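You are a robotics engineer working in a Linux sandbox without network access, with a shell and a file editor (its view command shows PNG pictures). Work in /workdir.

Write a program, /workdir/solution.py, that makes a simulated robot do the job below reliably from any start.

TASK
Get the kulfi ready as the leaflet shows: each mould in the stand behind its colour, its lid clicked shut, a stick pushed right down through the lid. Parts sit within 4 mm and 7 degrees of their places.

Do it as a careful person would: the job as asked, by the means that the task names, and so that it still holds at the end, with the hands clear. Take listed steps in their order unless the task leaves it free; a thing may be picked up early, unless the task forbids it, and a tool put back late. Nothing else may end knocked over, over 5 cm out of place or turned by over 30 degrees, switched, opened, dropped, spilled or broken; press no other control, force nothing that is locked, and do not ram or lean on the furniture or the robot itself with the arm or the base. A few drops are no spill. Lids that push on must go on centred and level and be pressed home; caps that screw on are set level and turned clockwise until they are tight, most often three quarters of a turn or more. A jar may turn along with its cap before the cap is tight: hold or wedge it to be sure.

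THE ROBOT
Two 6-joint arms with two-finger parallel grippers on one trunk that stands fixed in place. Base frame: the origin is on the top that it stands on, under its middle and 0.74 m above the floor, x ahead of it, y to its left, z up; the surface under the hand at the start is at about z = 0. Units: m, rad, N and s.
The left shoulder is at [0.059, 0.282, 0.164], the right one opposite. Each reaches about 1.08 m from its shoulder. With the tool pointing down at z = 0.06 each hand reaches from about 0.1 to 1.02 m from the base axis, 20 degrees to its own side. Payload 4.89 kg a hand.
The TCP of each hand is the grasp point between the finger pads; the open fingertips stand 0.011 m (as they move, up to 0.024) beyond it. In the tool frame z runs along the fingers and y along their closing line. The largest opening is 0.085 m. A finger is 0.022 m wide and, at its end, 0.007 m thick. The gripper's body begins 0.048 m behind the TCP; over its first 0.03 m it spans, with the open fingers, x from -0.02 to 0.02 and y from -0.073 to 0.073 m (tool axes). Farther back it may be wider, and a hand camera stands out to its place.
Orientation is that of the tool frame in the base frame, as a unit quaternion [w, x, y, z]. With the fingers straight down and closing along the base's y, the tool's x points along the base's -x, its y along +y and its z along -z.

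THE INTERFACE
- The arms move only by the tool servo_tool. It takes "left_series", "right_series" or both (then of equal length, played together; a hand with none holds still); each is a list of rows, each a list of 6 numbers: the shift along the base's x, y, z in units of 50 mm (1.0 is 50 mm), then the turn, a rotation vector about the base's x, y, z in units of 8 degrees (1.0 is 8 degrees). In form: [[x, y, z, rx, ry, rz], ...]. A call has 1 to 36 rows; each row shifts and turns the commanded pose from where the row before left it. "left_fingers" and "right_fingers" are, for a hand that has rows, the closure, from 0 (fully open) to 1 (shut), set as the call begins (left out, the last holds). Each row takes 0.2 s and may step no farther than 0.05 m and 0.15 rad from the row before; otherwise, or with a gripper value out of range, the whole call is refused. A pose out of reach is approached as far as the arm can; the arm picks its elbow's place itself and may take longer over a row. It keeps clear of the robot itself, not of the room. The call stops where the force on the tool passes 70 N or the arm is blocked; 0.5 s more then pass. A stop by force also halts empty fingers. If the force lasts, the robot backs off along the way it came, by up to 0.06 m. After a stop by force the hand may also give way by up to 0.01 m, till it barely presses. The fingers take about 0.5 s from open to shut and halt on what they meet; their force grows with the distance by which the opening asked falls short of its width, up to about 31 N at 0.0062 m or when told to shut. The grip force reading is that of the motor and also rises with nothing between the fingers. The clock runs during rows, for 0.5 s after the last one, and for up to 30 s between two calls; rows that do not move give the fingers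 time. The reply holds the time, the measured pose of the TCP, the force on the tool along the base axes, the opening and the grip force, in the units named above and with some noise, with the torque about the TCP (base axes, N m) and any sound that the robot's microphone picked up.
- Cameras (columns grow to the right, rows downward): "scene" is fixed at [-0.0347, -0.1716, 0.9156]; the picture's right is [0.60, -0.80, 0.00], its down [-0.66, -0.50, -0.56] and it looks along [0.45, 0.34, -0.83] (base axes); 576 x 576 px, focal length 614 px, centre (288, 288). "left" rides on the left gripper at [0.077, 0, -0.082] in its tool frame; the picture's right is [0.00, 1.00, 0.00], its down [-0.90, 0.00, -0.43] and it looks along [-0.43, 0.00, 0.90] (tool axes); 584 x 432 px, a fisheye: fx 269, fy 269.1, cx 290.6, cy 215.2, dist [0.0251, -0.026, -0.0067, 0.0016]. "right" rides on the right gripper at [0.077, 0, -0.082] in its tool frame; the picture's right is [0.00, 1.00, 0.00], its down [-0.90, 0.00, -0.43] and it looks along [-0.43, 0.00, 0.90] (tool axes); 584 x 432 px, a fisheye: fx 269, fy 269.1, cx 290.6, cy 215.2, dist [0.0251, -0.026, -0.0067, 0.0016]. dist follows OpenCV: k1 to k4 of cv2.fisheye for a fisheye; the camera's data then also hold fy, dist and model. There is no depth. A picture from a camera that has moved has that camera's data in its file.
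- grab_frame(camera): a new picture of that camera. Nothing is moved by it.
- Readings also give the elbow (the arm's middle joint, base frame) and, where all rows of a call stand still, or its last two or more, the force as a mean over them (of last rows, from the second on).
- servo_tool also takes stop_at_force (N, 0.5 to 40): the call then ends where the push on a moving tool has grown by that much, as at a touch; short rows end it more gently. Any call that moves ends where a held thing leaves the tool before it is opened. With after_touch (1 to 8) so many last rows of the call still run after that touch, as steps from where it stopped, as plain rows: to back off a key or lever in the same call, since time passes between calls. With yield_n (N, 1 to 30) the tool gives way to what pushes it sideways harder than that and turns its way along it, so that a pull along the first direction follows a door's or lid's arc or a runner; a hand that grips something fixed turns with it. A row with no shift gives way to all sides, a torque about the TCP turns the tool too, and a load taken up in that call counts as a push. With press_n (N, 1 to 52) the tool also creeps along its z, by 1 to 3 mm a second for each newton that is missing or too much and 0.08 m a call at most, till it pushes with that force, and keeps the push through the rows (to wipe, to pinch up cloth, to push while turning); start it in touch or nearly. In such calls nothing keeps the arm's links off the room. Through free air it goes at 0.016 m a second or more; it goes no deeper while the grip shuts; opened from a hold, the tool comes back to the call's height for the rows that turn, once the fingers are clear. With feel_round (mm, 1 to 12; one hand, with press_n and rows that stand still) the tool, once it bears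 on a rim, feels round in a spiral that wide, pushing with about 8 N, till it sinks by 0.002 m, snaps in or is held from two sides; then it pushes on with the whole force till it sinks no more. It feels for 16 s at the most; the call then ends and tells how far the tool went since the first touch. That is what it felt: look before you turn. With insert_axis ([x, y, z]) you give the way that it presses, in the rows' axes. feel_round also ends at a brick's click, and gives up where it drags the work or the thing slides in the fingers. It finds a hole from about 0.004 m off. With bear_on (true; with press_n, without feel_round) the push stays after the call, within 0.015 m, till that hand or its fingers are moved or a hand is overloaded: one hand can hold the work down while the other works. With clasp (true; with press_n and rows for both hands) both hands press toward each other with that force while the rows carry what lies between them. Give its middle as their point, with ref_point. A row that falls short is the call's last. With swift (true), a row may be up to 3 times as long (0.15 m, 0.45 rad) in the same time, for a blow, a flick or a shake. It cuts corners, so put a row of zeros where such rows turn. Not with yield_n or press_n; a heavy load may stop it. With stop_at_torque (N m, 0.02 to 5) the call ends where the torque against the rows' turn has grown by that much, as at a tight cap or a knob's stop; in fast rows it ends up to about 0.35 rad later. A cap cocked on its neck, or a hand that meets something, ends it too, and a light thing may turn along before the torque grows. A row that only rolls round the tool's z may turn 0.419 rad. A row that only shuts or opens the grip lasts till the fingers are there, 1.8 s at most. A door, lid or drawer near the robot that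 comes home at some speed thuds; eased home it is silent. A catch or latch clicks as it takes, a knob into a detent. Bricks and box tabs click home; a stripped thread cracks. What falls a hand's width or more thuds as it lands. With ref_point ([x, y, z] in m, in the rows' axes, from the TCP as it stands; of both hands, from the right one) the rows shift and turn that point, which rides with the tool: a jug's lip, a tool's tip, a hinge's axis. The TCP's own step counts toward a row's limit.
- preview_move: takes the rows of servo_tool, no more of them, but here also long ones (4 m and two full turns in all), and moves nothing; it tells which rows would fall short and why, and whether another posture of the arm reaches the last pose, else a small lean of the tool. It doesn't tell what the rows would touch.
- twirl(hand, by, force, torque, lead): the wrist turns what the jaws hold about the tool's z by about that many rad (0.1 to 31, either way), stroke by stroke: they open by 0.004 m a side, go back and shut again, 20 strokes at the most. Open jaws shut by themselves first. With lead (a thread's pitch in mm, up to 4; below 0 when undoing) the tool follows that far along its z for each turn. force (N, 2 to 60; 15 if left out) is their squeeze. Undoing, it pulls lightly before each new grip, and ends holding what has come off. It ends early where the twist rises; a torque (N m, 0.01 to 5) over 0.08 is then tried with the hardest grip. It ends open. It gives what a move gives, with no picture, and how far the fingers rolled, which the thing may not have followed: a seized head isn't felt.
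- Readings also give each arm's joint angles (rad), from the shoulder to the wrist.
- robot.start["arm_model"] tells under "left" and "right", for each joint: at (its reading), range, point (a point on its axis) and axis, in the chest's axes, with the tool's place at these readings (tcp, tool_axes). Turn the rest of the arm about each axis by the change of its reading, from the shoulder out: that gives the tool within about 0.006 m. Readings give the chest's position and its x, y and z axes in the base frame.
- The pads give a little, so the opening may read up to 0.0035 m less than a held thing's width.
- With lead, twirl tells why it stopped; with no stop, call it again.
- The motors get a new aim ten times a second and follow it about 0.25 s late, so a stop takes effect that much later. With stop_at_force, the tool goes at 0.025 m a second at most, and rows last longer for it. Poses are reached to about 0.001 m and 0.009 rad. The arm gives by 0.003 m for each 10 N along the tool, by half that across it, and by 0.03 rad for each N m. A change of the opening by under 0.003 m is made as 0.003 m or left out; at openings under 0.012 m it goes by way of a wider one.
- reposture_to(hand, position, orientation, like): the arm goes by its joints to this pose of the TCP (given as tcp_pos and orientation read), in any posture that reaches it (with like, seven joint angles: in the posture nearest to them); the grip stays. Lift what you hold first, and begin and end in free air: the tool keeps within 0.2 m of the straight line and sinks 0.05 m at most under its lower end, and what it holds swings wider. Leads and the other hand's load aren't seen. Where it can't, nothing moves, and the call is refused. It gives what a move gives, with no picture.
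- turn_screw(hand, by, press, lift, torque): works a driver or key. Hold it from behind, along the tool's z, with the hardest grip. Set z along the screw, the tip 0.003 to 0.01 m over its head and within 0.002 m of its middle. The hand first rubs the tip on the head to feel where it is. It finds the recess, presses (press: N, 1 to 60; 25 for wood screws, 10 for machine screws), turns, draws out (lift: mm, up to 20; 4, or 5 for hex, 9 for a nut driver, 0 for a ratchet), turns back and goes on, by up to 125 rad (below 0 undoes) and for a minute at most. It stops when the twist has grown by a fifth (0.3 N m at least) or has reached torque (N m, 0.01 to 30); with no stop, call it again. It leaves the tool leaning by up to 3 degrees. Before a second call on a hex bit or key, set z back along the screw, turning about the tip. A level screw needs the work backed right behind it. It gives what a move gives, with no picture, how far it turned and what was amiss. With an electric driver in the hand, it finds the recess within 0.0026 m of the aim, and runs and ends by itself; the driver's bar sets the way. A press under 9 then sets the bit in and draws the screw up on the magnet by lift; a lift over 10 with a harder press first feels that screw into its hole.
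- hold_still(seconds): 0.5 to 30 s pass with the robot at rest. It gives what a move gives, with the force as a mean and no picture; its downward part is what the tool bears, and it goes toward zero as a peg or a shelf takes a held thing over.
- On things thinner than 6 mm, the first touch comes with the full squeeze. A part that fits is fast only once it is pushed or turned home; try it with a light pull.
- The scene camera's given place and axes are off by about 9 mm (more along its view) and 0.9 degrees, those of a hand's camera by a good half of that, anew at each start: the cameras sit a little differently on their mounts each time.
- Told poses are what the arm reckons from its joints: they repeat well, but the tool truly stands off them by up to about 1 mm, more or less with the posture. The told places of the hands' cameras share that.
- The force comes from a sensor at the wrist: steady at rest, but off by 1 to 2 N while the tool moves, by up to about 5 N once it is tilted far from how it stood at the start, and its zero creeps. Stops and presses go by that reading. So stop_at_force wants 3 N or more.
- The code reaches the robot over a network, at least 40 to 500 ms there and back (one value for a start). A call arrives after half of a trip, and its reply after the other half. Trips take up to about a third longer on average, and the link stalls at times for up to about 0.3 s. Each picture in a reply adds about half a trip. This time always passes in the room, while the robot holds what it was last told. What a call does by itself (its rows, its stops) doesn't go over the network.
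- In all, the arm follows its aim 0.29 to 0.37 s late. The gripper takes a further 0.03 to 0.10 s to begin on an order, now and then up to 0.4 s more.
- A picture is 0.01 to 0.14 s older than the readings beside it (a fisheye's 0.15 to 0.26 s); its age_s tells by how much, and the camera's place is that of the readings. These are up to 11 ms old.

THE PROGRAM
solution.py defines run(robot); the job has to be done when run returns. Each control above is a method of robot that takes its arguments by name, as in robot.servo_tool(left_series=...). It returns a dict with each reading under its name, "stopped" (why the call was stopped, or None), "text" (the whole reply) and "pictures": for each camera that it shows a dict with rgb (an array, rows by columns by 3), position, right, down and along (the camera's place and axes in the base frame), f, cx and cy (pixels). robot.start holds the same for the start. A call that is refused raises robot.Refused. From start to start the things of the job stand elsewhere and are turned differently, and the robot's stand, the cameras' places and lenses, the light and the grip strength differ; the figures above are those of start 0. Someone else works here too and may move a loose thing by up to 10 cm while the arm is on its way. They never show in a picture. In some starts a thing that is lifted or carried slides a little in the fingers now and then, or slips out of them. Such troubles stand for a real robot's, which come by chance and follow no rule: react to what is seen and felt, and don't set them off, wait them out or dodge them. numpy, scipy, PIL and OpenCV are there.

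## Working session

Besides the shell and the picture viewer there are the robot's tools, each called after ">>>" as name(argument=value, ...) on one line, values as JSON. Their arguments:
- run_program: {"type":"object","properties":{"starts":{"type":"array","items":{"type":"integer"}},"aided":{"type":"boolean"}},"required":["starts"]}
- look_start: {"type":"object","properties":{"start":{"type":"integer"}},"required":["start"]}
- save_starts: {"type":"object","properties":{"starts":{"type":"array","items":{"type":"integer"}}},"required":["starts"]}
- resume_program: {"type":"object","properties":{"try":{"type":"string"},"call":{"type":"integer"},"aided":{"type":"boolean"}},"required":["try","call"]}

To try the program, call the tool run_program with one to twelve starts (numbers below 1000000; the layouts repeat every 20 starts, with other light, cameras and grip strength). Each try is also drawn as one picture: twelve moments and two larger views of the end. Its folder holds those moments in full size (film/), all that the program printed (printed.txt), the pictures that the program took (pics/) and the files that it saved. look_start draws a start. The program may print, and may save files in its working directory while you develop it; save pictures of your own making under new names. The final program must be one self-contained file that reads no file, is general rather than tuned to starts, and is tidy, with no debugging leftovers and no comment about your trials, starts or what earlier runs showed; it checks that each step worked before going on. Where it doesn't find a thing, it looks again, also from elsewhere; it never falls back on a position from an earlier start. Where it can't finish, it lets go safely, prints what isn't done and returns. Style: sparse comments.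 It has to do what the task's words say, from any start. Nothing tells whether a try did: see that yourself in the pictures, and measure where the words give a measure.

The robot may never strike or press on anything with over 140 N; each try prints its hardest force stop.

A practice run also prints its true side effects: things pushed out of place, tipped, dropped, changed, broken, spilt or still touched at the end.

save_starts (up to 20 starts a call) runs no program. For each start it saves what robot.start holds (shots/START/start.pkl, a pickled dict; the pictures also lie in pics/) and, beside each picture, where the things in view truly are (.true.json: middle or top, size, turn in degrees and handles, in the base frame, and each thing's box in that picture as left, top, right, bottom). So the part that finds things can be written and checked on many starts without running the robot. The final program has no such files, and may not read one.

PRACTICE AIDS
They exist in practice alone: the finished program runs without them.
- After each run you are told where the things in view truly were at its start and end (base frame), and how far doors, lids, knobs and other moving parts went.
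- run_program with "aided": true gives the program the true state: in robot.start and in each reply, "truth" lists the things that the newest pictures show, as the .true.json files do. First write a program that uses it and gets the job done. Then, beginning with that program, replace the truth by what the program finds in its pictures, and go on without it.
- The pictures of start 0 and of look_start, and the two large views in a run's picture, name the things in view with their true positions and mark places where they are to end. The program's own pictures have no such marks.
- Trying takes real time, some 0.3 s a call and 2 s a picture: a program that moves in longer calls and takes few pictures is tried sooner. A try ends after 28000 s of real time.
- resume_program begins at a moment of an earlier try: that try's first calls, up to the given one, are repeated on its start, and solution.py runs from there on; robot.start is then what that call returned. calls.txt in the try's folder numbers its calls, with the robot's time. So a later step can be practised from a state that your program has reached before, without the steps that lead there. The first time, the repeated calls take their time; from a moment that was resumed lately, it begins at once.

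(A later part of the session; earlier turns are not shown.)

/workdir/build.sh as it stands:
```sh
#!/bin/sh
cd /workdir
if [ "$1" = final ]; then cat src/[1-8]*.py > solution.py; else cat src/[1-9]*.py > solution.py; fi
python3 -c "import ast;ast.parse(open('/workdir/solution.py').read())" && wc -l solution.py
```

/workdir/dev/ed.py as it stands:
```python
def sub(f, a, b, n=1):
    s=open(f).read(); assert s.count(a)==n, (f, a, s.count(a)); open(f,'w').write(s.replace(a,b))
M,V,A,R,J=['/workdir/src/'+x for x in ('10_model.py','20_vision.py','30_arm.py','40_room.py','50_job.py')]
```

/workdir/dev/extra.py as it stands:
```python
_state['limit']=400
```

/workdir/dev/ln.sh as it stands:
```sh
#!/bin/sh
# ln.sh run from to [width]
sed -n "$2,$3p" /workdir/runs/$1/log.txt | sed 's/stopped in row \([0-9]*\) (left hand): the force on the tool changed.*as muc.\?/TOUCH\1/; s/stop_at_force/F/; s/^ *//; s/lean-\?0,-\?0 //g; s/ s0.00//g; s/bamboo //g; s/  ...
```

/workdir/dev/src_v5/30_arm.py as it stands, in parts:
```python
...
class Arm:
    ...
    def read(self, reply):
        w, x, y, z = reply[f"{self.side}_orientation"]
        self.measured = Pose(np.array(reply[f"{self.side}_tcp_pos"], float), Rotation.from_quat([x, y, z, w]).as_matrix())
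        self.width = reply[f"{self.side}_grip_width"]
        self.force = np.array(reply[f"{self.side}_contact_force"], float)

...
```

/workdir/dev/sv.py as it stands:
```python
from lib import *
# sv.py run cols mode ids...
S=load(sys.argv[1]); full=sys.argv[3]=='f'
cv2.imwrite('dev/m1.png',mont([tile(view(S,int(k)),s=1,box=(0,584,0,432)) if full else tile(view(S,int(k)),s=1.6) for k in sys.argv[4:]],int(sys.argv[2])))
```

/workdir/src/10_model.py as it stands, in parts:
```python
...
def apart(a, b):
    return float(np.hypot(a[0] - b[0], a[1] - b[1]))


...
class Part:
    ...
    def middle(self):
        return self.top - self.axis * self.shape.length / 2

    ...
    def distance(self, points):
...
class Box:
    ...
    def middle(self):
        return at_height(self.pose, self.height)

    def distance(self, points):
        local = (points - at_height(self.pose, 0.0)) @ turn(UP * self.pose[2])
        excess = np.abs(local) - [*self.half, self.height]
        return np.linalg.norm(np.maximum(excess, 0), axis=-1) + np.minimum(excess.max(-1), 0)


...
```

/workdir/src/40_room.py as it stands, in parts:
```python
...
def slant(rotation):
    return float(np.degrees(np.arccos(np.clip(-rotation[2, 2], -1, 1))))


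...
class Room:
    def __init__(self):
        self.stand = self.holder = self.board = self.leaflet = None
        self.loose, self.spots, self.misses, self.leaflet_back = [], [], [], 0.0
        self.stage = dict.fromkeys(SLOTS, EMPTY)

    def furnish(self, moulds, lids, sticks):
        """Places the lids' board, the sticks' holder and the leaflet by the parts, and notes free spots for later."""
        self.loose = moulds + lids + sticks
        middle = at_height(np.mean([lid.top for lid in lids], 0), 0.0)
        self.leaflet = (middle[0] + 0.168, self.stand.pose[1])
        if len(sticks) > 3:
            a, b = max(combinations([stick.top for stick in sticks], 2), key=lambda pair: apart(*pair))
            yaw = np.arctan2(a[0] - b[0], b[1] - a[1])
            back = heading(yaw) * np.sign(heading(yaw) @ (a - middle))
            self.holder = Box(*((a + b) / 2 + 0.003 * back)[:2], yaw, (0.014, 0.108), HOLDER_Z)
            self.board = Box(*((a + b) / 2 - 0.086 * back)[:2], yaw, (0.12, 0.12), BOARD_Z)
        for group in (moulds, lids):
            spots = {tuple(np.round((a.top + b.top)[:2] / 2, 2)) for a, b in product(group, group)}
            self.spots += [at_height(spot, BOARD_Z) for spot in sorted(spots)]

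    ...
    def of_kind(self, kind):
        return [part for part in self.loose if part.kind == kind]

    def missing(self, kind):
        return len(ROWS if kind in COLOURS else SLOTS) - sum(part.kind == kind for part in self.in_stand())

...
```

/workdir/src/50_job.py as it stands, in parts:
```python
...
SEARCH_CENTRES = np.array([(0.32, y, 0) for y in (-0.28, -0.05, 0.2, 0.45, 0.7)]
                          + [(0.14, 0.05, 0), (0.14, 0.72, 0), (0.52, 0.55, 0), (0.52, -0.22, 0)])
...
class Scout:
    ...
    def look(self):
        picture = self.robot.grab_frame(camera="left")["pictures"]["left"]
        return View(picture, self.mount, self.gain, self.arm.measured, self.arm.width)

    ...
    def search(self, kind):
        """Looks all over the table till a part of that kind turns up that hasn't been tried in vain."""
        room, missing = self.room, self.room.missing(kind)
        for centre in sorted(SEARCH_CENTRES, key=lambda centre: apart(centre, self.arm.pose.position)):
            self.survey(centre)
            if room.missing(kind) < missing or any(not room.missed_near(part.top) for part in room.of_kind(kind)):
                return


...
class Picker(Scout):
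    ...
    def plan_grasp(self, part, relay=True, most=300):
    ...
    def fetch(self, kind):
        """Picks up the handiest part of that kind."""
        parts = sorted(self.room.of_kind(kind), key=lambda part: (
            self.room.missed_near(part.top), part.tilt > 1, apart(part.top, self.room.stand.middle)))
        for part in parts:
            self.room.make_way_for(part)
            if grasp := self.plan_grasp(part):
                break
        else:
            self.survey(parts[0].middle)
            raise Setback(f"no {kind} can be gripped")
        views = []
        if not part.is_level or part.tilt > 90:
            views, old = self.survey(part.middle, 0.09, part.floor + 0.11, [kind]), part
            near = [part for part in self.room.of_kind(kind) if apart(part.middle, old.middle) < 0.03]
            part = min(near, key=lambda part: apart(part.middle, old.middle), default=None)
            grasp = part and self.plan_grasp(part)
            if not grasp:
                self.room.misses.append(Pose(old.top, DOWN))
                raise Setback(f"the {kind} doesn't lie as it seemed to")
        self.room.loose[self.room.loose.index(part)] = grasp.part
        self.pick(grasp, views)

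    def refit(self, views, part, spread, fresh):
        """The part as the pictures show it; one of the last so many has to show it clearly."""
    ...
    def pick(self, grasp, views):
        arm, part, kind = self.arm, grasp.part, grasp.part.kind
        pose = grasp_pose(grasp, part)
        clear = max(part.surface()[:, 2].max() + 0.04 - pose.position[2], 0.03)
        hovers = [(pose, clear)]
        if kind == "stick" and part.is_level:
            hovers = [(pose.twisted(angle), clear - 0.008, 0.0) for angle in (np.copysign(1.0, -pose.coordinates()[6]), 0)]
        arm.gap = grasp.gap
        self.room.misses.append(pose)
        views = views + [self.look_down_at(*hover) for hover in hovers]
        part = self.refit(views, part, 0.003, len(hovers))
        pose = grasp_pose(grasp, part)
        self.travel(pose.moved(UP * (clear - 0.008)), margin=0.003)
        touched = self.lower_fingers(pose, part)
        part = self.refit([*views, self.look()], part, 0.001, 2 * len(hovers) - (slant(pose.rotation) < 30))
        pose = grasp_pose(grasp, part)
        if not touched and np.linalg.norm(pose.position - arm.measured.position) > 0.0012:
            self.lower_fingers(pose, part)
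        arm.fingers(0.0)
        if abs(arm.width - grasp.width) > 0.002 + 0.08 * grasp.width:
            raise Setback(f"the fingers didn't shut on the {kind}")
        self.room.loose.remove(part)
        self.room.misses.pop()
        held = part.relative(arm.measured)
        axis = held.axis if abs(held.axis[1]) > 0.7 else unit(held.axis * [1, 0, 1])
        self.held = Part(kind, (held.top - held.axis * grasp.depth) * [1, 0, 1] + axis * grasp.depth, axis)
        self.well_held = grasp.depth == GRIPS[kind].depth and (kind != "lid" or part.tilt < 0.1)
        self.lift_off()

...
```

```bash
cd /workdir; dev/tr.sh 025_start67 170 | grep -v "LOOK\|fit \|fit_freely\|lid_hole\|probe" | head -120
```

```text
1 == ADVANCE call 0 ('pink', 1) 535331  [12, 12, 12, 12, 12]
3 plan_grasp [lid[(383.2 288.9 9.0) t180/0 s0.73]] -> G[P[(387.8 298.5 30.4) lean-54,26 tw64] lean120 d6 gap68]
11 find_parts  -> [lid[(382.7 289.0 9.0) t180/0 s0.73]] 4.7s
12    survey  -> [V0, V1, V2] 4.8s
13 plan_grasp [lid[(382.7 289.0 9.0) t180/0 s0.73]] -> G[P[(387.3 298.6 30.4) lean-54,26 tw64] lean120 d6 gap68]
24 >> put_down [] call 20
29 plan_grasp [lid[(404.7 292.7 35.9) t60/30]] -> G[P[(400.0 290.0 45.0) tw30] lean60 d6 gap68]
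34 == ADVANCE call 31 ('pink', 1) 535331  [12, 12, 12, 11, 12]
36 plan_grasp [lid[(404.7 292.7 35.9) t60/30]] -> G[P[(400.0 290.0 45.0) tw30] lean60 d6 gap68]
44 find_parts  -> [lid[(378.9 272.6 21.6) L s0.80]] 4.6s
45    survey  -> [V5, V6, V7] 4.7s
46 plan_grasp [lid[(378.9 272.6 21.6) L s0.80]] -> G[P[(378.9 272.6 31.5) tw4] lean0 d6 gap68]
57 plan_placing [[pink, 1]] -> [P[(481.2 45.0 129.7) tw-30], P[(434.6 71.9 94.7) tw-30]]
60 >> set_lid [[pink, 1], V10, P[(434.6 71.9 94.7) tw-30]] call 55
61 lid_has_slid [V10] -> False
63 rim_middle [V10, (435.6 70.5 82.0)] -> (435.5 71.6 82.0)
66 #59 t1584 rows4 {'F': 6} -> (435.6 71.8 95.7) w48.0 g36 F[0.7, 0.1, 1.4] TOUCH3
162 == ADVANCE call 132 ('pink', 0) 555533  [12, 12, 12, 12, 12]
164 plan_grasp [stick[(246.7 -83.5 13.0) t90/180 s0.41]] -> G[P[(344.8 -84.3 36.8) lean0,30 tw-0] lean60 d12 gap25]
172 find_parts  -> [stick[(357.1 -83.9 13.3) t90/-1 s0.79]] 1.0s
173    survey  -> [V23, V24, V25] 1.1s
174 plan_grasp [stick[(357.1 -83.9 13.3) t90/-1 s0.79]] -> G[P[(345.2 -83.8 37.8) lean0,30 tw-1] lean60 d12 gap25]
180 #149 t1702 rows7 {'F': 5} -> (345.5 -83.9 35.2) w24.8 g0 F[1.4, -0.6, -0.2] TOUCH7
186 plan_placing [[pink, 0]] -> [P[(408.0 149.3 219.2) lean-15,-57 tw-15], P[(408.0 149.3 147.2) lean-15,-57 tw-15]]
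189 >> set_stick [[pink, 0], V28, P[(408.0 149.3 147.2) lean-15,-57 tw-15]] call 157
195 #159 t1718 rows20 {'F': 4} -> (411.7 158.7 184.5) w5.3 g33 F[-1.8, 2.3, -0.9] TOUCH12
201 #162 t1722 rows9 {'F': 4} -> (408.7 150.1 180.6) w5.3 g34 F[-1.8, 1.6, -2.3] TOUCH8
213 == ADVANCE call 171 ('pink', 1) 555553  [12, 12, 12, 12, 12]
215 plan_grasp [stick[(423.9 -180.4 131.7) t9/144 s0.72]] -> G[P[(425.3 -181.4 120.0) lean-5,-7 tw5] lean0 d12 gap25]
223 find_parts  -> [stick[(430.5 -185.6 125.0) t1/-139 s0.73]] 0.8s
224    survey  -> [V31, V32, V33] 1.0s
225 plan_grasp [stick[(430.5 -185.6 125.0) t1/-139 s0.73]] -> G[P[(430.6 -185.5 113.2) lean1,-1 tw4] lean0 d12 gap25]
236 plan_placing [[pink, 1]] -> [P[(435.3 71.8 217.9) tw0], P[(435.3 71.8 145.9) tw0]]
239 >> set_stick [[pink, 1], V36, P[(435.3 71.8 145.9) tw0]] call 195
245 #197 t1771 rows20 {'F': 4} -> (437.0 81.1 189.8) w5.3 g33 F[0.9, 0.1, 0.0] TOUCH8
251 #200 t1776 rows9 {'F': 4} -> (436.8 71.1 185.7) w5.3 g34 F[0.4, 0.2, -1.2] TOUCH8
```

```bash
cd /workdir; echo "018_start60 406" > dev/resume.txt; echo "_state['limit']=170" > dev/extra.py
```

```text
(no output)
```

>>> resume_program(try="018_start60", call=406, aided=true)

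```text
start 60: the program ran to its end; ended at 872 s after 88 calls; force stops 0; side effects: none; picture: runs/026_start60/film.png
truly, at the start (base frame, m): kulfi stand middle [0.317, 0.206, 0.022], turned -100.0 degrees; green mould middle [0.398, 0.467, 0.046], turned -89.0 degrees; bamboo stick middle [0.427, 0.029, 0.064], turned -90.0 degrees; green mould middle [0.287, 0.541, 0.046], turned -89.0 degrees; bamboo stick middle [0.427, -0.007, 0.064], turned -90.0 degrees; orange mould middle [0.289, 0.389, 0.046], turned -89.0 degrees; bamboo stick middle [0.427, -0.043, 0.064], turned -90.0 degrees; orange mould middle [0.397, 0.543, 0.046], turned -89.0 degrees; bamboo stick middle [0.427, -0.079, 0.064], turned -90.0 degrees; pink mould middle [0.288, 0.465, 0.046], turned -89.0 degrees; bamboo stick middle [0.427, -0.115, 0.064], turned -90.0 degrees; pink mould middle [0.41, 0.388, 0.046], turned 38.0 degrees; bamboo stick middle [0.427, -0.151, 0.064], turned -90.0 degrees; mould lid middle [0.259, 0.019, 0.016], turned 90.0 degrees; mould lid middle [0.259, -0.061, 0.016], turned 90.0 degrees; mould lid middle [0.259, -0.141, 0.016], turned 90.0 degrees
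truly, at the end (base frame, m): kulfi stand middle [0.317, 0.206, 0.022], turned -100.0 degrees; green mould middle [0.304, 0.286, 0.045], turned -48.0 degrees; bamboo stick middle [0.427, 0.029, 0.064], turned -90.0 degrees; green mould middle [0.374, 0.273, 0.045], turned -89.0 degrees; bamboo stick middle [0.427, -0.007, 0.064], turned -90.0 degrees; orange mould middle [0.362, 0.199, 0.045], turned -89.0 degrees; bamboo stick middle [0.427, -0.043, 0.064], turned -90.0 degrees; orange mould middle [0.29, 0.213, 0.045], turned -88.0 degrees; bamboo stick middle [0.427, -0.079, 0.064], turned -90.0 degrees; pink mould middle [0.276, 0.138, 0.045], turned -89.0 degrees; bamboo stick middle [0.427, -0.115, 0.064], turned -90.0 degrees; pink mould middle [0.347, 0.126, 0.045], turned 39.0 degrees; bamboo stick middle [0.427, -0.151, 0.064], turned -90.0 degrees; mould lid middle [0.29, 0.213, 0.079], turned 90.0 degrees; mould lid middle [0.304, 0.286, 0.079], turned 106.0 degrees; mould lid middle [0.347, 0.125, 0.08], turned 105.0 degrees
setback: the lid isn't where it was
can't go on: DEV LIMIT
not done: green place 1: no stick; green place 2: no stick; orange place 1: no stick; orange place 2: no stick; pink place 1: no stick; pink place 2: no lid
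```

```bash
cd /workdir; dev/tr.sh 026_start60 170 | grep -v "LOOK\|fit \|fit_freely\|lid_hole\|probe" | head -60; echo "018_start62 459" > dev/resume.txt
```

```text
1 == ADVANCE call 0 ('pink', 1) 333331  [12, 12, 12, 12, 12]
3 plan_grasp [lid[(311.7 174.1 44.0) t180/0 s0.55]] -> G[P[(311.2 171.1 71.5) tw80] lean180 d6 gap68] 6.5s
11 find_parts  -> [lid[(311.9 173.9 44.0) t180/0 s0.50]] 6.1s
12    survey  -> [V0, V1, V2] 7.7s
13 plan_grasp [lid[(311.9 173.9 44.0) t180/0 s0.50]] -> G[P[(311.3 171.0 71.5) tw80] lean180 d6 gap68] 6.9s
24 !!! the lid isn't where it was
38 find_parts  -> [lid[(311.9 174.5 44.0) t180/0 s0.50]] 6.0s
39 find_parts  -> [stick[(421.7 -1.7 119.0) L s0.39], stick[(428.2 29.9 119.0) L s0.37]] 3.3s
47    survey  -> [V5, V6, V7] 11.4s
48 == ADVANCE call 29 ('pink', 1) 333331  [12, 12, 12, 11, 12]
50 plan_grasp [lid[(311.9 174.5 44.0) t180/0 s0.50]] -> G[P[(310.8 168.6 71.5) tw79] lean180 d6 gap68] 7.6s
58 find_parts  -> [lid[(312.0 174.3 44.0) t180/0 s0.47]] 5.0s
59    survey  -> [V8, V9, V10] 6.4s
60 plan_grasp [lid[(312.0 174.3 44.0) t180/0 s0.47]] -> G[P[(310.9 168.4 71.5) tw79] lean180 d6 gap68] 7.7s
72 >> put_down [] call 50
73 plan_grasp [lid[(300.0 20.0 9.0) t180/180]] -> G[P[(300.8 9.4 30.4) lean60,4 tw-86] lean120 d6 gap68]
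75 #55 t808 rows22 {'F': 4} -> (294.3 20.1 36.6) w48.1 g39 F[0.4, 0.2, 0.5] TOUCH20
78 == ADVANCE call 57 ('pink', 1) 333331  [12, 12, 12, 10, 12]
80 plan_grasp [lid[(300.0 20.0 9.0) t180/180]] -> G[P[(300.8 9.4 30.4) lean60,4 tw-86] lean120 d6 gap68]
88 find_parts  -> [lid[(300.3 20.9 9.0) t180/180 s0.69]] 4.6s
89    survey  -> [V13, V14, V15] 4.8s
90 plan_grasp [lid[(300.3 20.9 9.0) t180/180 s0.69]] -> G[P[(301.1 10.3 30.4) lean60,4 tw-86] lean120 d6 gap68]
101 >> put_down [] call 77
102 plan_grasp [lid[(305.5 20.0 35.9) t60/0]] -> G[P[(300.0 20.0 45.0) tw0] lean60 d6 gap68]
107 >> leave [] call 84
112 cpu 62.489949649
113 
```

>>> resume_program(try="018_start62", call=459, aided=true)

```text
start 62: the program ran to its end; ended at 981 s after 92 calls; force stops 0; side effects: none; picture: runs/027_start62/film.png
truly, at the start (base frame, m): kulfi stand middle [0.347, 0.198, 0.022], turned -91.0 degrees; green mould middle [0.403, 0.467, 0.046], turned -88.0 degrees; bamboo stick middle [0.427, 0.029, 0.064], turned -90.0 degrees; green mould middle [0.291, 0.54, 0.046], turned -88.0 degrees; bamboo stick middle [0.427, -0.007, 0.064], turned -90.0 degrees; orange mould middle [0.296, 0.388, 0.046], turned -88.0 degrees; bamboo stick middle [0.427, -0.043, 0.064], turned -90.0 degrees; orange mould middle [0.401, 0.543, 0.046], turned -88.0 degrees; bamboo stick middle [0.427, -0.079, 0.064], turned -90.0 degrees; pink mould middle [0.293, 0.464, 0.046], turned -88.0 degrees; bamboo stick middle [0.427, -0.115, 0.064], turned -90.0 degrees; pink mould middle [0.406, 0.391, 0.046], turned -88.0 degrees; bamboo stick middle [0.427, -0.151, 0.064], turned -90.0 degrees; mould lid middle [0.259, 0.019, 0.016], turned 90.0 degrees; mould lid middle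 [0.259, -0.061, 0.016], turned 90.0 degrees; mould lid middle [0.259, -0.141, 0.016], turned 90.0 degrees
truly, at the end (base frame, m): kulfi stand middle [0.347, 0.198, 0.022], turned -91.0 degrees; green mould middle [0.321, 0.273, 0.045], turned 158.0 degrees; bamboo stick middle [0.427, 0.029, 0.064], turned -90.0 degrees; green mould middle [0.393, 0.271, 0.045], turned 167.0 degrees; bamboo stick middle [0.427, -0.007, 0.064], turned -90.0 degrees; orange mould middle [0.392, 0.197, 0.045], turned -70.0 degrees; bamboo stick middle [0.427, -0.043, 0.064], turned -90.0 degrees; orange mould middle [0.319, 0.198, 0.045], turned -87.0 degrees; bamboo stick middle [0.427, -0.079, 0.064], turned -90.0 degrees; pink mould middle [0.318, 0.124, 0.045], turned -88.0 degrees; bamboo stick middle [0.427, -0.115, 0.064], turned -90.0 degrees; pink mould middle [0.39, 0.122, 0.045], turned -90.0 degrees; bamboo stick middle [0.427, -0.151, 0.064], turned -90.0 degrees; mould lid middle [0.319, 0.198, 0.079], turned 75.0 degrees; mould lid middle [0.321, 0.273, 0.079], turned 120.0 degrees; mould lid middle [0.39, 0.122, 0.079], turned 82.0 degrees
setback: the lid isn't where it was
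setback: the lid isn't where it was
setback: the lid doesn't lie as it seemed to
can't go on: DEV LIMIT
not done: green place 1: no stick; green place 2: no stick; orange place 1: no stick; orange place 2: no stick; pink place 1: no stick; pink place 2: no lid
```

```bash
cd /workdir; dev/tr.sh 027_start62 170 | grep -v "LOOK\|fit \|fit_freely\|lid_hole\|probe" | head -60; echo "018_start65 354" > dev/resume.txt
```

```text
1 == ADVANCE call 0 ('pink', 1) 333331  [12, 12, 12, 12, 12]
2 >> search [lid] call 0
13 find_parts  -> [lid[(356.1 131.2 70.8) t78/-4 s0.47]] 1.4s
14 find_parts  -> [stick[(419.0 37.0 119.0) L s0.38]] 3.5s
21    survey  -> [V0, V1, V2] 7.1s
23 plan_grasp [lid[(356.1 131.2 70.8) t78/-4 s0.47]] -> G[P[(350.6 131.6 81.7) lean0,3 tw-4] lean75 d6 gap68]
31 find_parts  -> [lid[(355.3 130.9 69.9) t80/-5 s0.49]] 3.7s
32    survey  -> [V3, V4, V5] 5.1s
33 plan_grasp [lid[(355.3 130.9 69.9) t80/-5 s0.49]] -> G[P[(350.3 131.3 81.1) lean0,5 tw-5] lean75 d6 gap68]
44 !!! the lid isn't where it was
58 find_parts  -> [lid[(355.1 130.5 70.9) t80/-5 s0.49]] 7.3s
59 find_parts  -> [stick[(426.2 29.3 129.0) t1/129 s0.70], stick[(426.4 -6.3 119.0) L s0.54], stick[(427.5 -44.1 119.0) L s0.48], stick[(421.8 56.1 11.8) t87/1 s0.34]] 4.3s
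66    survey  -> [V8, V9, V10] 13.7s
67 == ADVANCE call 38 ('pink', 1) 333331  [12, 12, 12, 11, 12]
69 plan_grasp [lid[(355.1 130.5 70.9) t80/-5 s0.49]] -> G[P[(350.1 131.0 82.0) lean0,5 tw-5] lean75 d6 gap68]
77 find_parts  -> [lid[(355.4 130.6 70.0) t80/-5 s0.48]] 3.1s
78    survey  -> [V11, V12, V13] 4.2s
79 plan_grasp [lid[(355.4 130.6 70.0) t80/-5 s0.48]] -> G[P[(350.4 131.1 81.2) lean0,5 tw-5] lean75 d6 gap68]
90 !!! the lid isn't where it was
104 find_parts  -> [lid[(355.3 130.5 70.2) t80/-4 s0.50], lid[(527.3 101.6 46.8) t130/158 s0.45]] 6.8s
105 find_parts  -> [stick[(423.7 31.0 128.1) t5/148 s0.73], stick[(427.2 -7.6 119.0) L s0.52], stick[(427.0 -43.6 119.0) L s0.44]] 3.4s
113    survey  -> [V16, V17, V18] 12.4s
114 == ADVANCE call 67 ('pink', 1) 333331  [12, 12, 12, 10, 12]
117 plan_grasp [lid[(527.3 101.6 46.8) t130/158 s0.45]] -> G[P[(523.5 99.7 60.0) lean1,-42 tw-196] lean90 d6 gap68]
126    survey  -> [V19, V20, V21] 7.2s
128 !!! the lid doesn't lie as it seemed to
140 find_parts  -> [stick[(427.5 26.4 119.0) L s0.53], stick[(427.1 -8.4 119.0) L s0.48], stick[(428.1 -42.5 119.0) L s0.48], stick[(310.0 55.6 4.9) t90/179 s0.34]] 4.0s
141    survey  -> [V22, V23, V24] 11.1s
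142 >> leave [] call 88
147 cpu 63.236105085
148 
```

>>> resume_program(try="018_start65", call=354, aided=true)

```text
start 65: the program ran to its end; ended at 659 s after 122 calls; force stops 0; side effects: none; picture: runs/028_start65/film.png
truly, at the start (base frame, m): kulfi stand middle [0.269, 0.163, 0.022], turned -89.0 degrees; green mould middle [0.343, 0.422, 0.046], turned -90.0 degrees; bamboo stick middle [0.377, -0.021, 0.064], turned -90.0 degrees; green mould middle [0.233, 0.498, 0.046], turned -90.0 degrees; bamboo stick middle [0.377, -0.057, 0.064], turned -90.0 degrees; orange mould middle [0.233, 0.346, 0.046], turned -90.0 degrees; bamboo stick middle [0.377, -0.093, 0.064], turned -90.0 degrees; orange mould middle [0.343, 0.498, 0.046], turned -90.0 degrees; bamboo stick middle [0.377, -0.129, 0.064], turned -90.0 degrees; pink mould middle [0.233, 0.422, 0.046], turned -90.0 degrees; bamboo stick middle [0.377, -0.165, 0.064], turned -90.0 degrees; pink mould middle [0.338, 0.333, 0.046], turned -160.0 degrees; bamboo stick middle [0.377, -0.201, 0.064], turned -90.0 degrees; mould lid middle [0.209, -0.031, 0.016], turned 90.0 degrees; mould lid middle [0.209, -0.111, 0.016], turned 90.0 degrees; mould lid middle [0.209, -0.191, 0.016], turned 90.0 degrees
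truly, at the end (base frame, m): kulfi stand middle [0.269, 0.163, 0.022], turned -89.0 degrees; green mould middle [0.343, 0.422, 0.046], turned -90.0 degrees; bamboo stick middle [0.377, -0.021, 0.064], turned -90.0 degrees; green mould middle [0.241, 0.239, 0.045], turned -90.0 degrees; bamboo stick middle [0.377, -0.057, 0.064], turned -90.0 degrees; orange mould middle [0.314, 0.164, 0.045], turned -90.0 degrees; bamboo stick middle [0.377, -0.093, 0.064], turned -90.0 degrees; orange mould middle [0.242, 0.163, 0.045], turned -91.0 degrees; bamboo stick middle [0.377, -0.129, 0.064], turned -90.0 degrees; pink mould middle [0.242, 0.089, 0.045], turned -90.0 degrees; bamboo stick middle [0.377, -0.165, 0.064], turned -90.0 degrees; pink mould middle [0.315, 0.089, 0.045], turned -161.0 degrees; bamboo stick middle [0.377, -0.201, 0.064], turned -90.0 degrees; mould lid middle [0.209, -0.031, 0.016], turned 90.0 degrees; mould lid middle [0.209, -0.111, 0.016], turned 90.0 degrees; mould lid middle [0.209, -0.191, 0.016], turned 90.0 degrees
setback: the orange doesn't lie as it seemed to
setback: the green isn't where it was
setback: the green doesn't lie as it seemed to
can't go on: DEV LIMIT
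not done: green place 1: no mould; green place 2: no lid; orange place 1: no lid; orange place 2: no lid; pink place 1: no lid; pink place 2: no lid
```

```bash
cd /workdir; dev/tr.sh 028_start65 170 | grep -v "LOOK\|fit \|fit_freely\|lid_hole\|probe" | head -60
```

```text
1 == ADVANCE call 0 ('orange', 1) 011011  [12, 12, 12, 12, 12]
4 plan_grasp [orange[(500.3 531.5 8.1) t167/-42 s0.47]] -> G[P[(499.6 532.1 33.8) lean-8,-40 tw2] lean150 d4 gap62]
13    survey  -> [V0, V1, V2] 0.9s
15 !!! the orange doesn't lie as it seemed to
26 find_parts  -> [green[(342.5 423.6 83.0) L s0.50]] 3.4s
27 find_parts  -> [orange[(347.0 427.3 149.6) t5/43 s0.59]] 3.9s
30    survey  -> [V3, V4, V5] 18.3s
31 == ADVANCE call 22 ('green', 0) 011011  [12, 11, 12, 12, 12]
49 plan_grasp [green[(342.5 423.6 83.0) L s0.50]] -> G[P[(342.5 423.4 79.1) lean60,0 tw-90] lean60 d4 gap62] 1.2s
60 !!! the green isn't where it was
72 find_parts  -> [orange[(343.0 423.6 139.4) t1/-27 s0.72]] 4.0s
75    survey  -> [V8, V9, V10] 13.9s
76 == ADVANCE call 57 ('orange', 1) 011011  [11, 11, 12, 12, 12]
78 plan_grasp [orange[(343.0 423.6 139.4) t1/-27 s0.72]] -> G[P[(342.9 423.7 135.5) lean0,1 tw0] lean0 d4 gap62]
86 find_parts  -> [orange[(343.2 424.0 139.4) t1/-9 s0.70]] 1.5s
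87    survey  -> [V11, V12, V13] 1.7s
88 plan_grasp [orange[(343.2 424.0 139.4) t1/-9 s0.70]] -> G[P[(343.1 424.0 135.6) lean0,1 tw0] lean0 d4 gap62]
99 plan_placing [[orange, 1]] -> [P[(241.2 164.3 138.3) lean0,1 tw0], P[(241.2 164.3 78.3) lean0,1 tw0]]
102 >> seat_mould [[orange, 1], V16, P[(241.2 164.3 78.3) lean0,1 tw0]] call 81
105 #84 t565 rows15 {'F': 5} -> (242.2 163.5 76.6) w41.7 g39 F[0.7, 0.8, 0.5] TOUCH15
111 == ADVANCE call 89 ('green', 0) 011111  [11, 12, 12, 12, 12]
112 >> search [green] call 89
132    survey  -> [V18, V19, V20] 15.9s
140 find_parts  -> [green[(207.0 233.4 72.9) t12/-168 s0.51]] 2.3s
141 find_parts  -> [lid[(207.4 -29.0 22.0) L s0.80], lid[(207.1 -108.8 22.0) L s0.76], lid[(287.3 -30.6 22.0) L s0.69]] 7.2s
143    survey  -> [V21, V22, V23] 14.3s
146 plan_grasp [green[(207.0 233.4 72.9) t12/-168 s0.51]] -> G[P[(207.8 233.5 69.2) lean-2,3 tw16] lean15 d4 gap62]
155    survey  -> [V24, V25, V26] 2.9s
157 !!! the green doesn't lie as it seemed to
158 >> leave [] call 118
163 cpu 71.891317783
164 
```

```bash
cd /workdir; dev/ln.sh 027_start62 34 44 170; dev/ln.sh 026_start60 14 24 170; dev/ln.sh 028_start65 50 75 150 | grep -v "^#"; dev/ln.sh 028_start65 111 145 150 | grep -v "^#\|^preview"
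```

```text
>> pick [G[P[(350.3 131.3 81.1) lean0,5 tw-5] lean75 d6 gap68], [V3, V4, V5]] call 20
#22 t830 rows18  -> (380.9 129.0 132.9) w68.1 g0 F[0.2, 0.7, 0.3]  
LOOK V6 P[(380.9 129.0 132.9) lean0,6 tw-5]  mould lid [0.39, 0.122, 0.079] t0 z[0.072, 0.085] | pink mould [0.39, 0.122, 0.045] t0 z[0.008, 0.082]
fit_freely [[V3, V4, V5, V6], lid[(355.3 130.9 69.9) t80/-5 s0.49]] -> lid[(355.4 130.8 69.9) t80/-5 s0.49] 
#25 t833 rows5  -> (350.0 131.6 125.1) w68.1 g0 F[-0.4, -0.5, -0.7]  
#26 t836 rows10 {'F': 5} -> (350.3 131.5 81.0) w68.1 g0 F[-0.3, -0.2, -0.2]  
LOOK V7 P[(350.3 131.5 81.0) lean0,6 tw-5]  mould lid [0.39, 0.122, 0.079] t0 z[0.072, 0.085] | pink mould [0.318, 0.124, 0.045] t0 z[0.008, 0.082]
fit_freely [[V3, V4, V5, V6, V7], lid[(355.4 130.8 69.9) t80/-5 s0.49]] -> lid[(355.3 130.6 70.3) t80/-4 s0.40] 
!! pick the lid isn't where it was
!! fetch the lid isn't where it was
!!! the lid isn't where it was
>> pick [G[P[(311.3 171.0 71.5) tw80] lean180 d6 gap68], [V0, V1, V2]] call 11
#13 t713 rows6  -> (317.1 205.6 127.1) w68.0 g0 F[-0.7, 0.4, 0.3]  
LOOK V3 P[(317.1 205.6 127.1) tw80]  mould lid [0.29, 0.213, 0.079] t0 z[0.072, 0.085] | orange mould [0.29, 0.213, 0.045] t0 z[0.008, 0.082]
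fit [[V0, V1, V2, V3], lid[(311.9 173.9 44.0) t180/0 s0.50]] -> lid[(312.0 174.0 44.0) t180/0 s0.46] 
#16 t716 rows5  -> (311.2 171.5 93.3) w68.0 g0 F[-0.5, -0.2, 0.1]  
#17 t719 rows6 {'F': 5} -> (311.6 171.1 71.4) w68.0 g0 F[0.2, 0.0, 0.5]  
LOOK V4 P[(311.6 171.1 71.4) tw80]  mould lid [0.29, 0.213, 0.079] t0 z[0.072, 0.085] | orange mould [0.29, 0.213, 0.045] t0 z[0.008, 0.082]
fit [[V0, V1, V2, V3, V4], lid[(312.0 174.0 44.0) t180/0 s0.46]] -> lid[(311.7 174.8 44.0) t180/0 s0.41] 
!! pick the lid isn't where it was
!! fetch the lid isn't where it was
!!! the lid isn't where it was
>> pick [G[P[(342.5 423.4 79.1) lean60,0 tw-90] lean60 d4 gap62], []] call 39
LOOK V6 P[(342.2 437.6 147.9) lean60,0 tw-90]  orange mould [0.343, 0.423, 0.104] t0 z[0.067, 0.141] | green mould [0.343, 0.422, 0.046] t0 z[0.009, 0
fit [[V6], green[(342.5 423.6 83.0) L s0.50]] -> green[(350.9 424.1 83.0) L s0.37] 
LOOK V7 P[(351.0 423.7 79.2) lean60,0 tw-90]  orange mould [0.343, 0.423, 0.104] t0 z[0.067, 0.141] | green mould [0.343, 0.422, 0.046] t0 z[0.009, 0.
fit [[V6, V7], green[(350.9 424.1 83.0) L s0.37]] -> green[(349.6 424.4 83.0) L s0.27] 
!! pick the green isn't where it was
!! fetch the green isn't where it was
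!!! the green isn't where it was
>> back_off [] call 46
>> survey [(350.6 423.8 129.0)] call 48
LOOK V8 P[(351.2 423.8 200.5) tw-90]  orange mould [0.343, 0.423, 0.104] t0 z[0.067, 0.141] | green mould [0.343, 0.422, 0.046] t0 z[0.009, 0.083]
LOOK V9 P[(351.3 423.8 200.4) tw0]  orange mould [0.343, 0.423, 0.104] t0 z[0.067, 0.141] | green mould [0.343, 0.422, 0.046] t0 z[0.009, 0.083]
LOOK V10 P[(350.9 423.8 199.7) tw90]  orange mould [0.343, 0.423, 0.104] t0 z[0.067, 0.141] | green mould [0.343, 0.422, 0.046] t0 z[0.009, 0.083]
find_parts  -> [] 3.3s
find_parts  -> [orange[(343.0 423.6 139.4) t1/-27 s0.72]] 4.0s
find_parts  -> [] 2.9s
find_parts  -> [] 3.5s
survey  -> [V8, V9, V10] 13.9s
== ADVANCE call 89 ('green', 0) 011111  [11, 12, 12, 12, 12]
>> search [green] call 89
>> survey [(320.0 200.0 0.0)] call 89
LOOK V18 P[(319.8 200.3 200.7) tw-90]  orange mould [0.314, 0.164, 0.045] t0 z[0.008, 0.082] | orange mould [0.242, 0.163, 0.045] t0 z[0.008, 0.082]
LOOK V19 P[(319.6 200.3 200.4) tw0]  orange mould [0.314, 0.164, 0.045] t0 z[0.008, 0.082] | orange mould [0.242, 0.163, 0.045] t0 z[0.008, 0.082]
LOOK V20 P[(319.8 200.2 200.2) tw90]  orange mould [0.314, 0.164, 0.045] t0 z[0.008, 0.082] | orange mould [0.242, 0.163, 0.045] t0 z[0.008, 0.082]
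fit_stand [V18, Stand[267.7 164.1 270.5 s0.65]] -> Stand[267.6 164.3 270.6 s0.67] 
fit_stand [V19, Stand[267.7 164.1 270.5 s0.65]] -> Stand[267.6 164.2 270.5 s0.71] 
fit_stand [V20, Stand[267.7 164.1 270.5 s0.65]] -> Stand[267.5 164.0 270.5 s0.73] 
find_parts  -> [] 2.6s
find_parts  -> [] 7.8s
find_parts  -> [] 3.4s
>> check_slots [[V18, V19, V20]] call 98
fit [[V18, V19, V20], green[(239.8 238.8 82.0) L]] -> green[(241.4 239.1 82.0) L s0.59] 
fit [[V18, V19, V20], orange[(312.5 164.4 82.0) L]] -> orange[(313.6 164.9 82.0) L s0.69] 
fit [[V18, V19, V20], orange[(240.5 163.8 82.0) L]] -> orange[(242.4 164.0 82.0) L s0.57] 
fit [[V18, V19, V20], pink[(313.1 89.4 82.0) L]] -> pink[(313.6 91.3 82.0) L s0.67] 
fit [[V18, V19, V20], pink[(241.1 88.8 82.0) L]] -> pink[(241.2 90.8 82.0) L s0.52] 
survey  -> [V18, V19, V20] 15.9s
>> survey [(140.0 50.0 0.0)] call 98
LOOK V21 P[(140.3 50.5 199.5) tw90]  pink mould [0.242, 0.089, 0.045] t0 z[0.008, 0.082] | mould lid [0.209, -0.031, 0.016] t0 z[0.009, 0.022]
LOOK V22 P[(140.3 50.5 199.9) tw0]  pink mould [0.242, 0.089, 0.045] t0 z[0.008, 0.082] | mould lid [0.209, -0.031, 0.016] t0 z[0.009, 0.022]
LOOK V23 P[(140.4 50.2 199.8) tw-90]  pink mould [0.242, 0.089, 0.045] t0 z[0.008, 0.082] | mould lid [0.209, -0.031, 0.016] t0 z[0.009, 0.022]
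find_parts  -> [green[(207.0 233.4 72.9) t12/-168 s0.51]] 2.3s
find_parts  -> [lid[(207.4 -29.0 22.0) L s0.80], lid[(207.1 -108.8 22.0) L s0.76], lid[(287.3 -30.6 22.0) L s0.69]] 7.2s
find_parts  -> [] 3.3s
survey  -> [V21, V22, V23] 14.3s
>> fetch [green] call 107
```

```bash
cd /workdir; python3 dev/sv.py 028_start65 3 f 8 9 10 18 19 20 21 22 23 && echo ok
```

```text
ok
```

View /workdir/dev/m1.png

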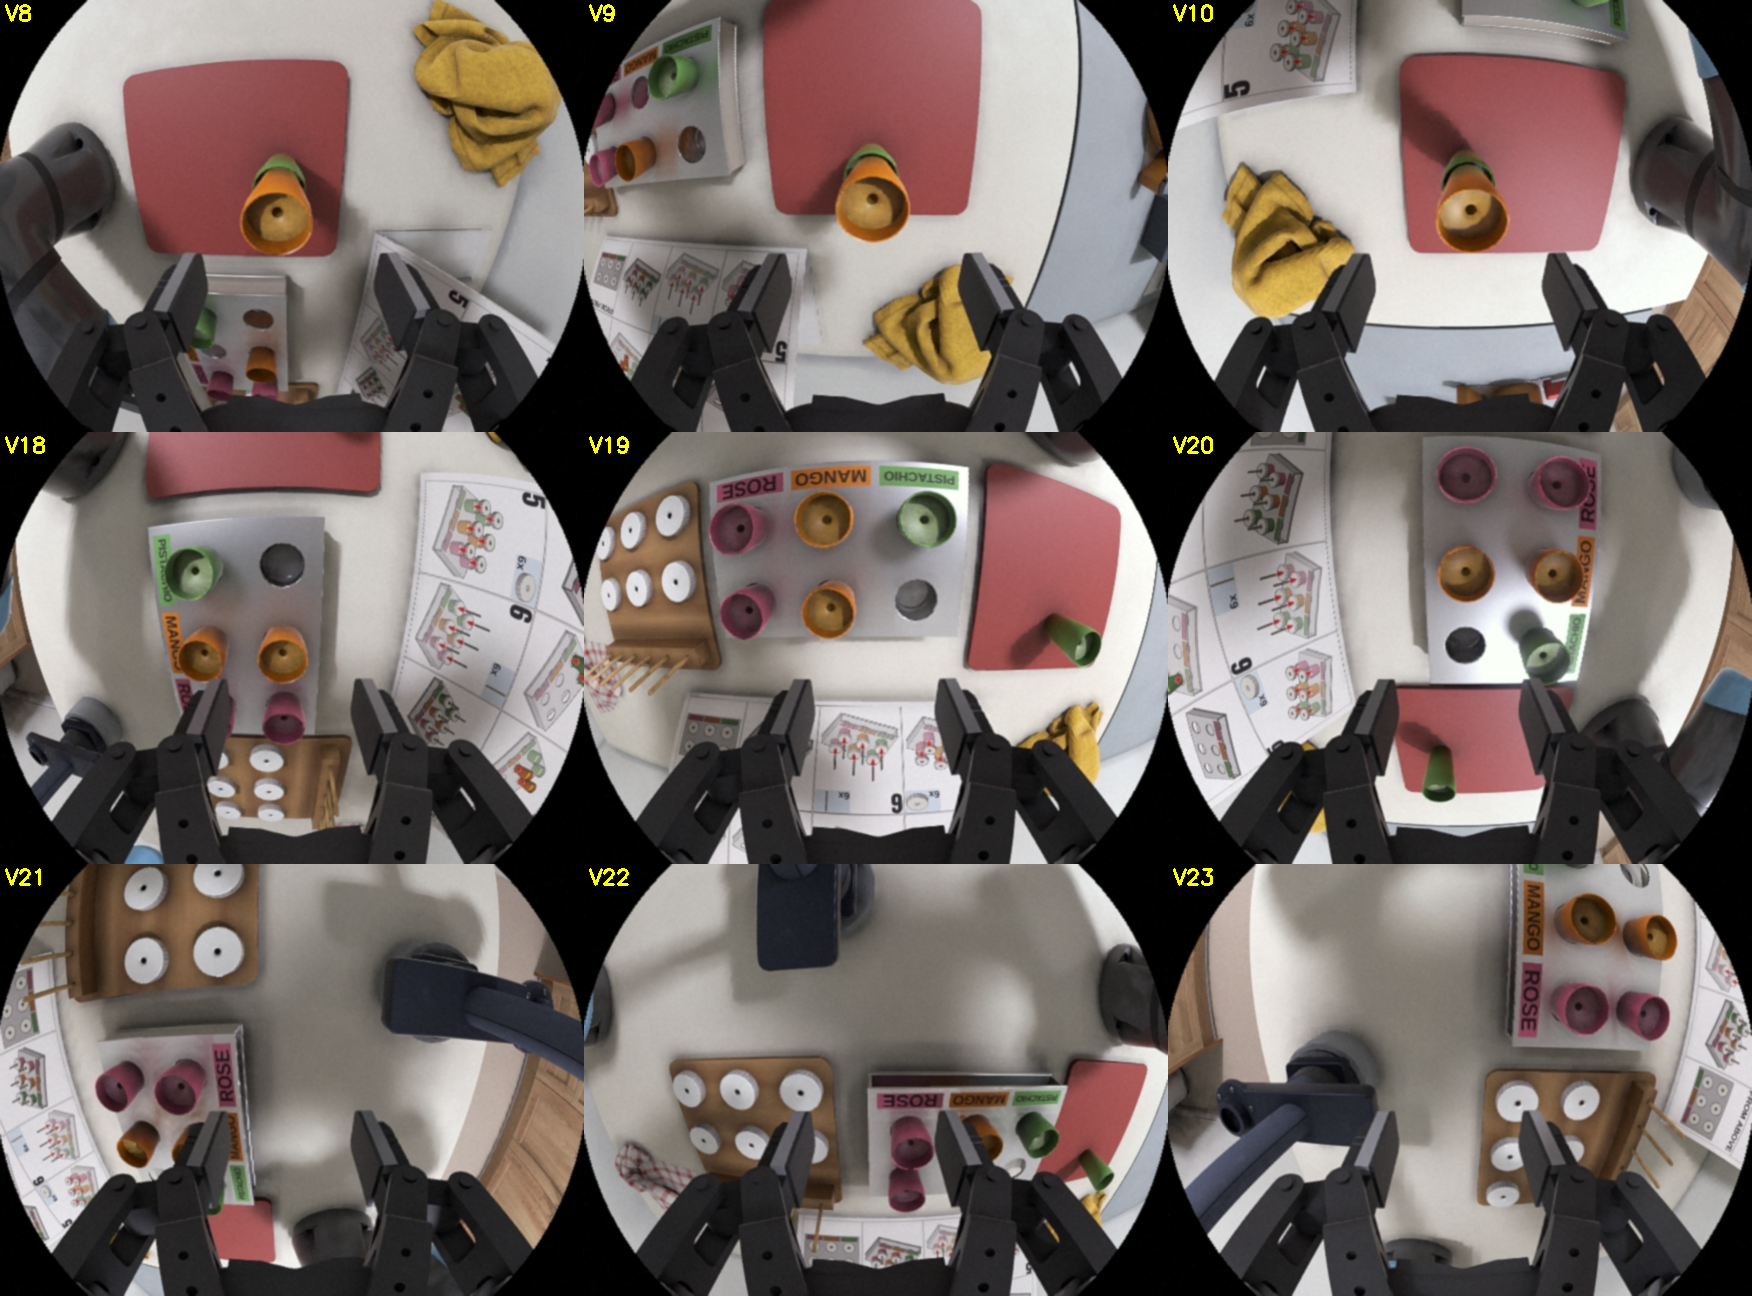

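```bash
cd /workdir; python3 - <<'P'
exec(open('/workdir/dev/ed.py').read())
sub(J,'''        part = self.refit([*views, self.look()], part, 0.001, 2 * len(hovers) - (slant(pose.rotation) < 30))
''','''        part = self.refit([*views, self.look()], part, 0.001, 2 * len(hovers) - (part.tilt < 1))
''')
sub(J,'''            if grasp := self.plan_grasp(part):
                break
''','''            if not self.room.is_covered(part) and (grasp := self.plan_grasp(part)):
                break
''')
sub(J,'''        for centre in sorted(SEARCH_CENTRES, key=lambda centre: apart(centre, self.arm.pose.position)):
''','''        for centre in sorted(SEARCH_CENTRES, key=lambda centre: apart(centre, room.homes.get(kind, room.stand.middle))):
''')
sub(R,'''        self.loose, self.spots, self.misses, self.leaflet_back = [], [], [], 0.0
''','''        self.loose, self.spots, self.misses, self.homes, self.leaflet_back = [], [], [], {}, 0.0
''')
sub(R,'''        self.loose = moulds + lids + sticks
''','''        self.loose = moulds + lids + sticks
        self.homes = {part.kind: np.mean([other.top for other in self.of_kind(part.kind)], 0) for part in self.loose}
''')
sub(R,'''    def missing(self, kind):''','''    def is_covered(self, part):
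        return any(other.distance(part.top) < 0 and other.middle[2] > part.middle[2] for other in self.loose)

    def missing(self, kind):''')
P
rm dev/extra.py; ./build.sh; rm -rf dev/src_v5; cp -r src dev/src_v5
```

```text
1874 solution.py
```

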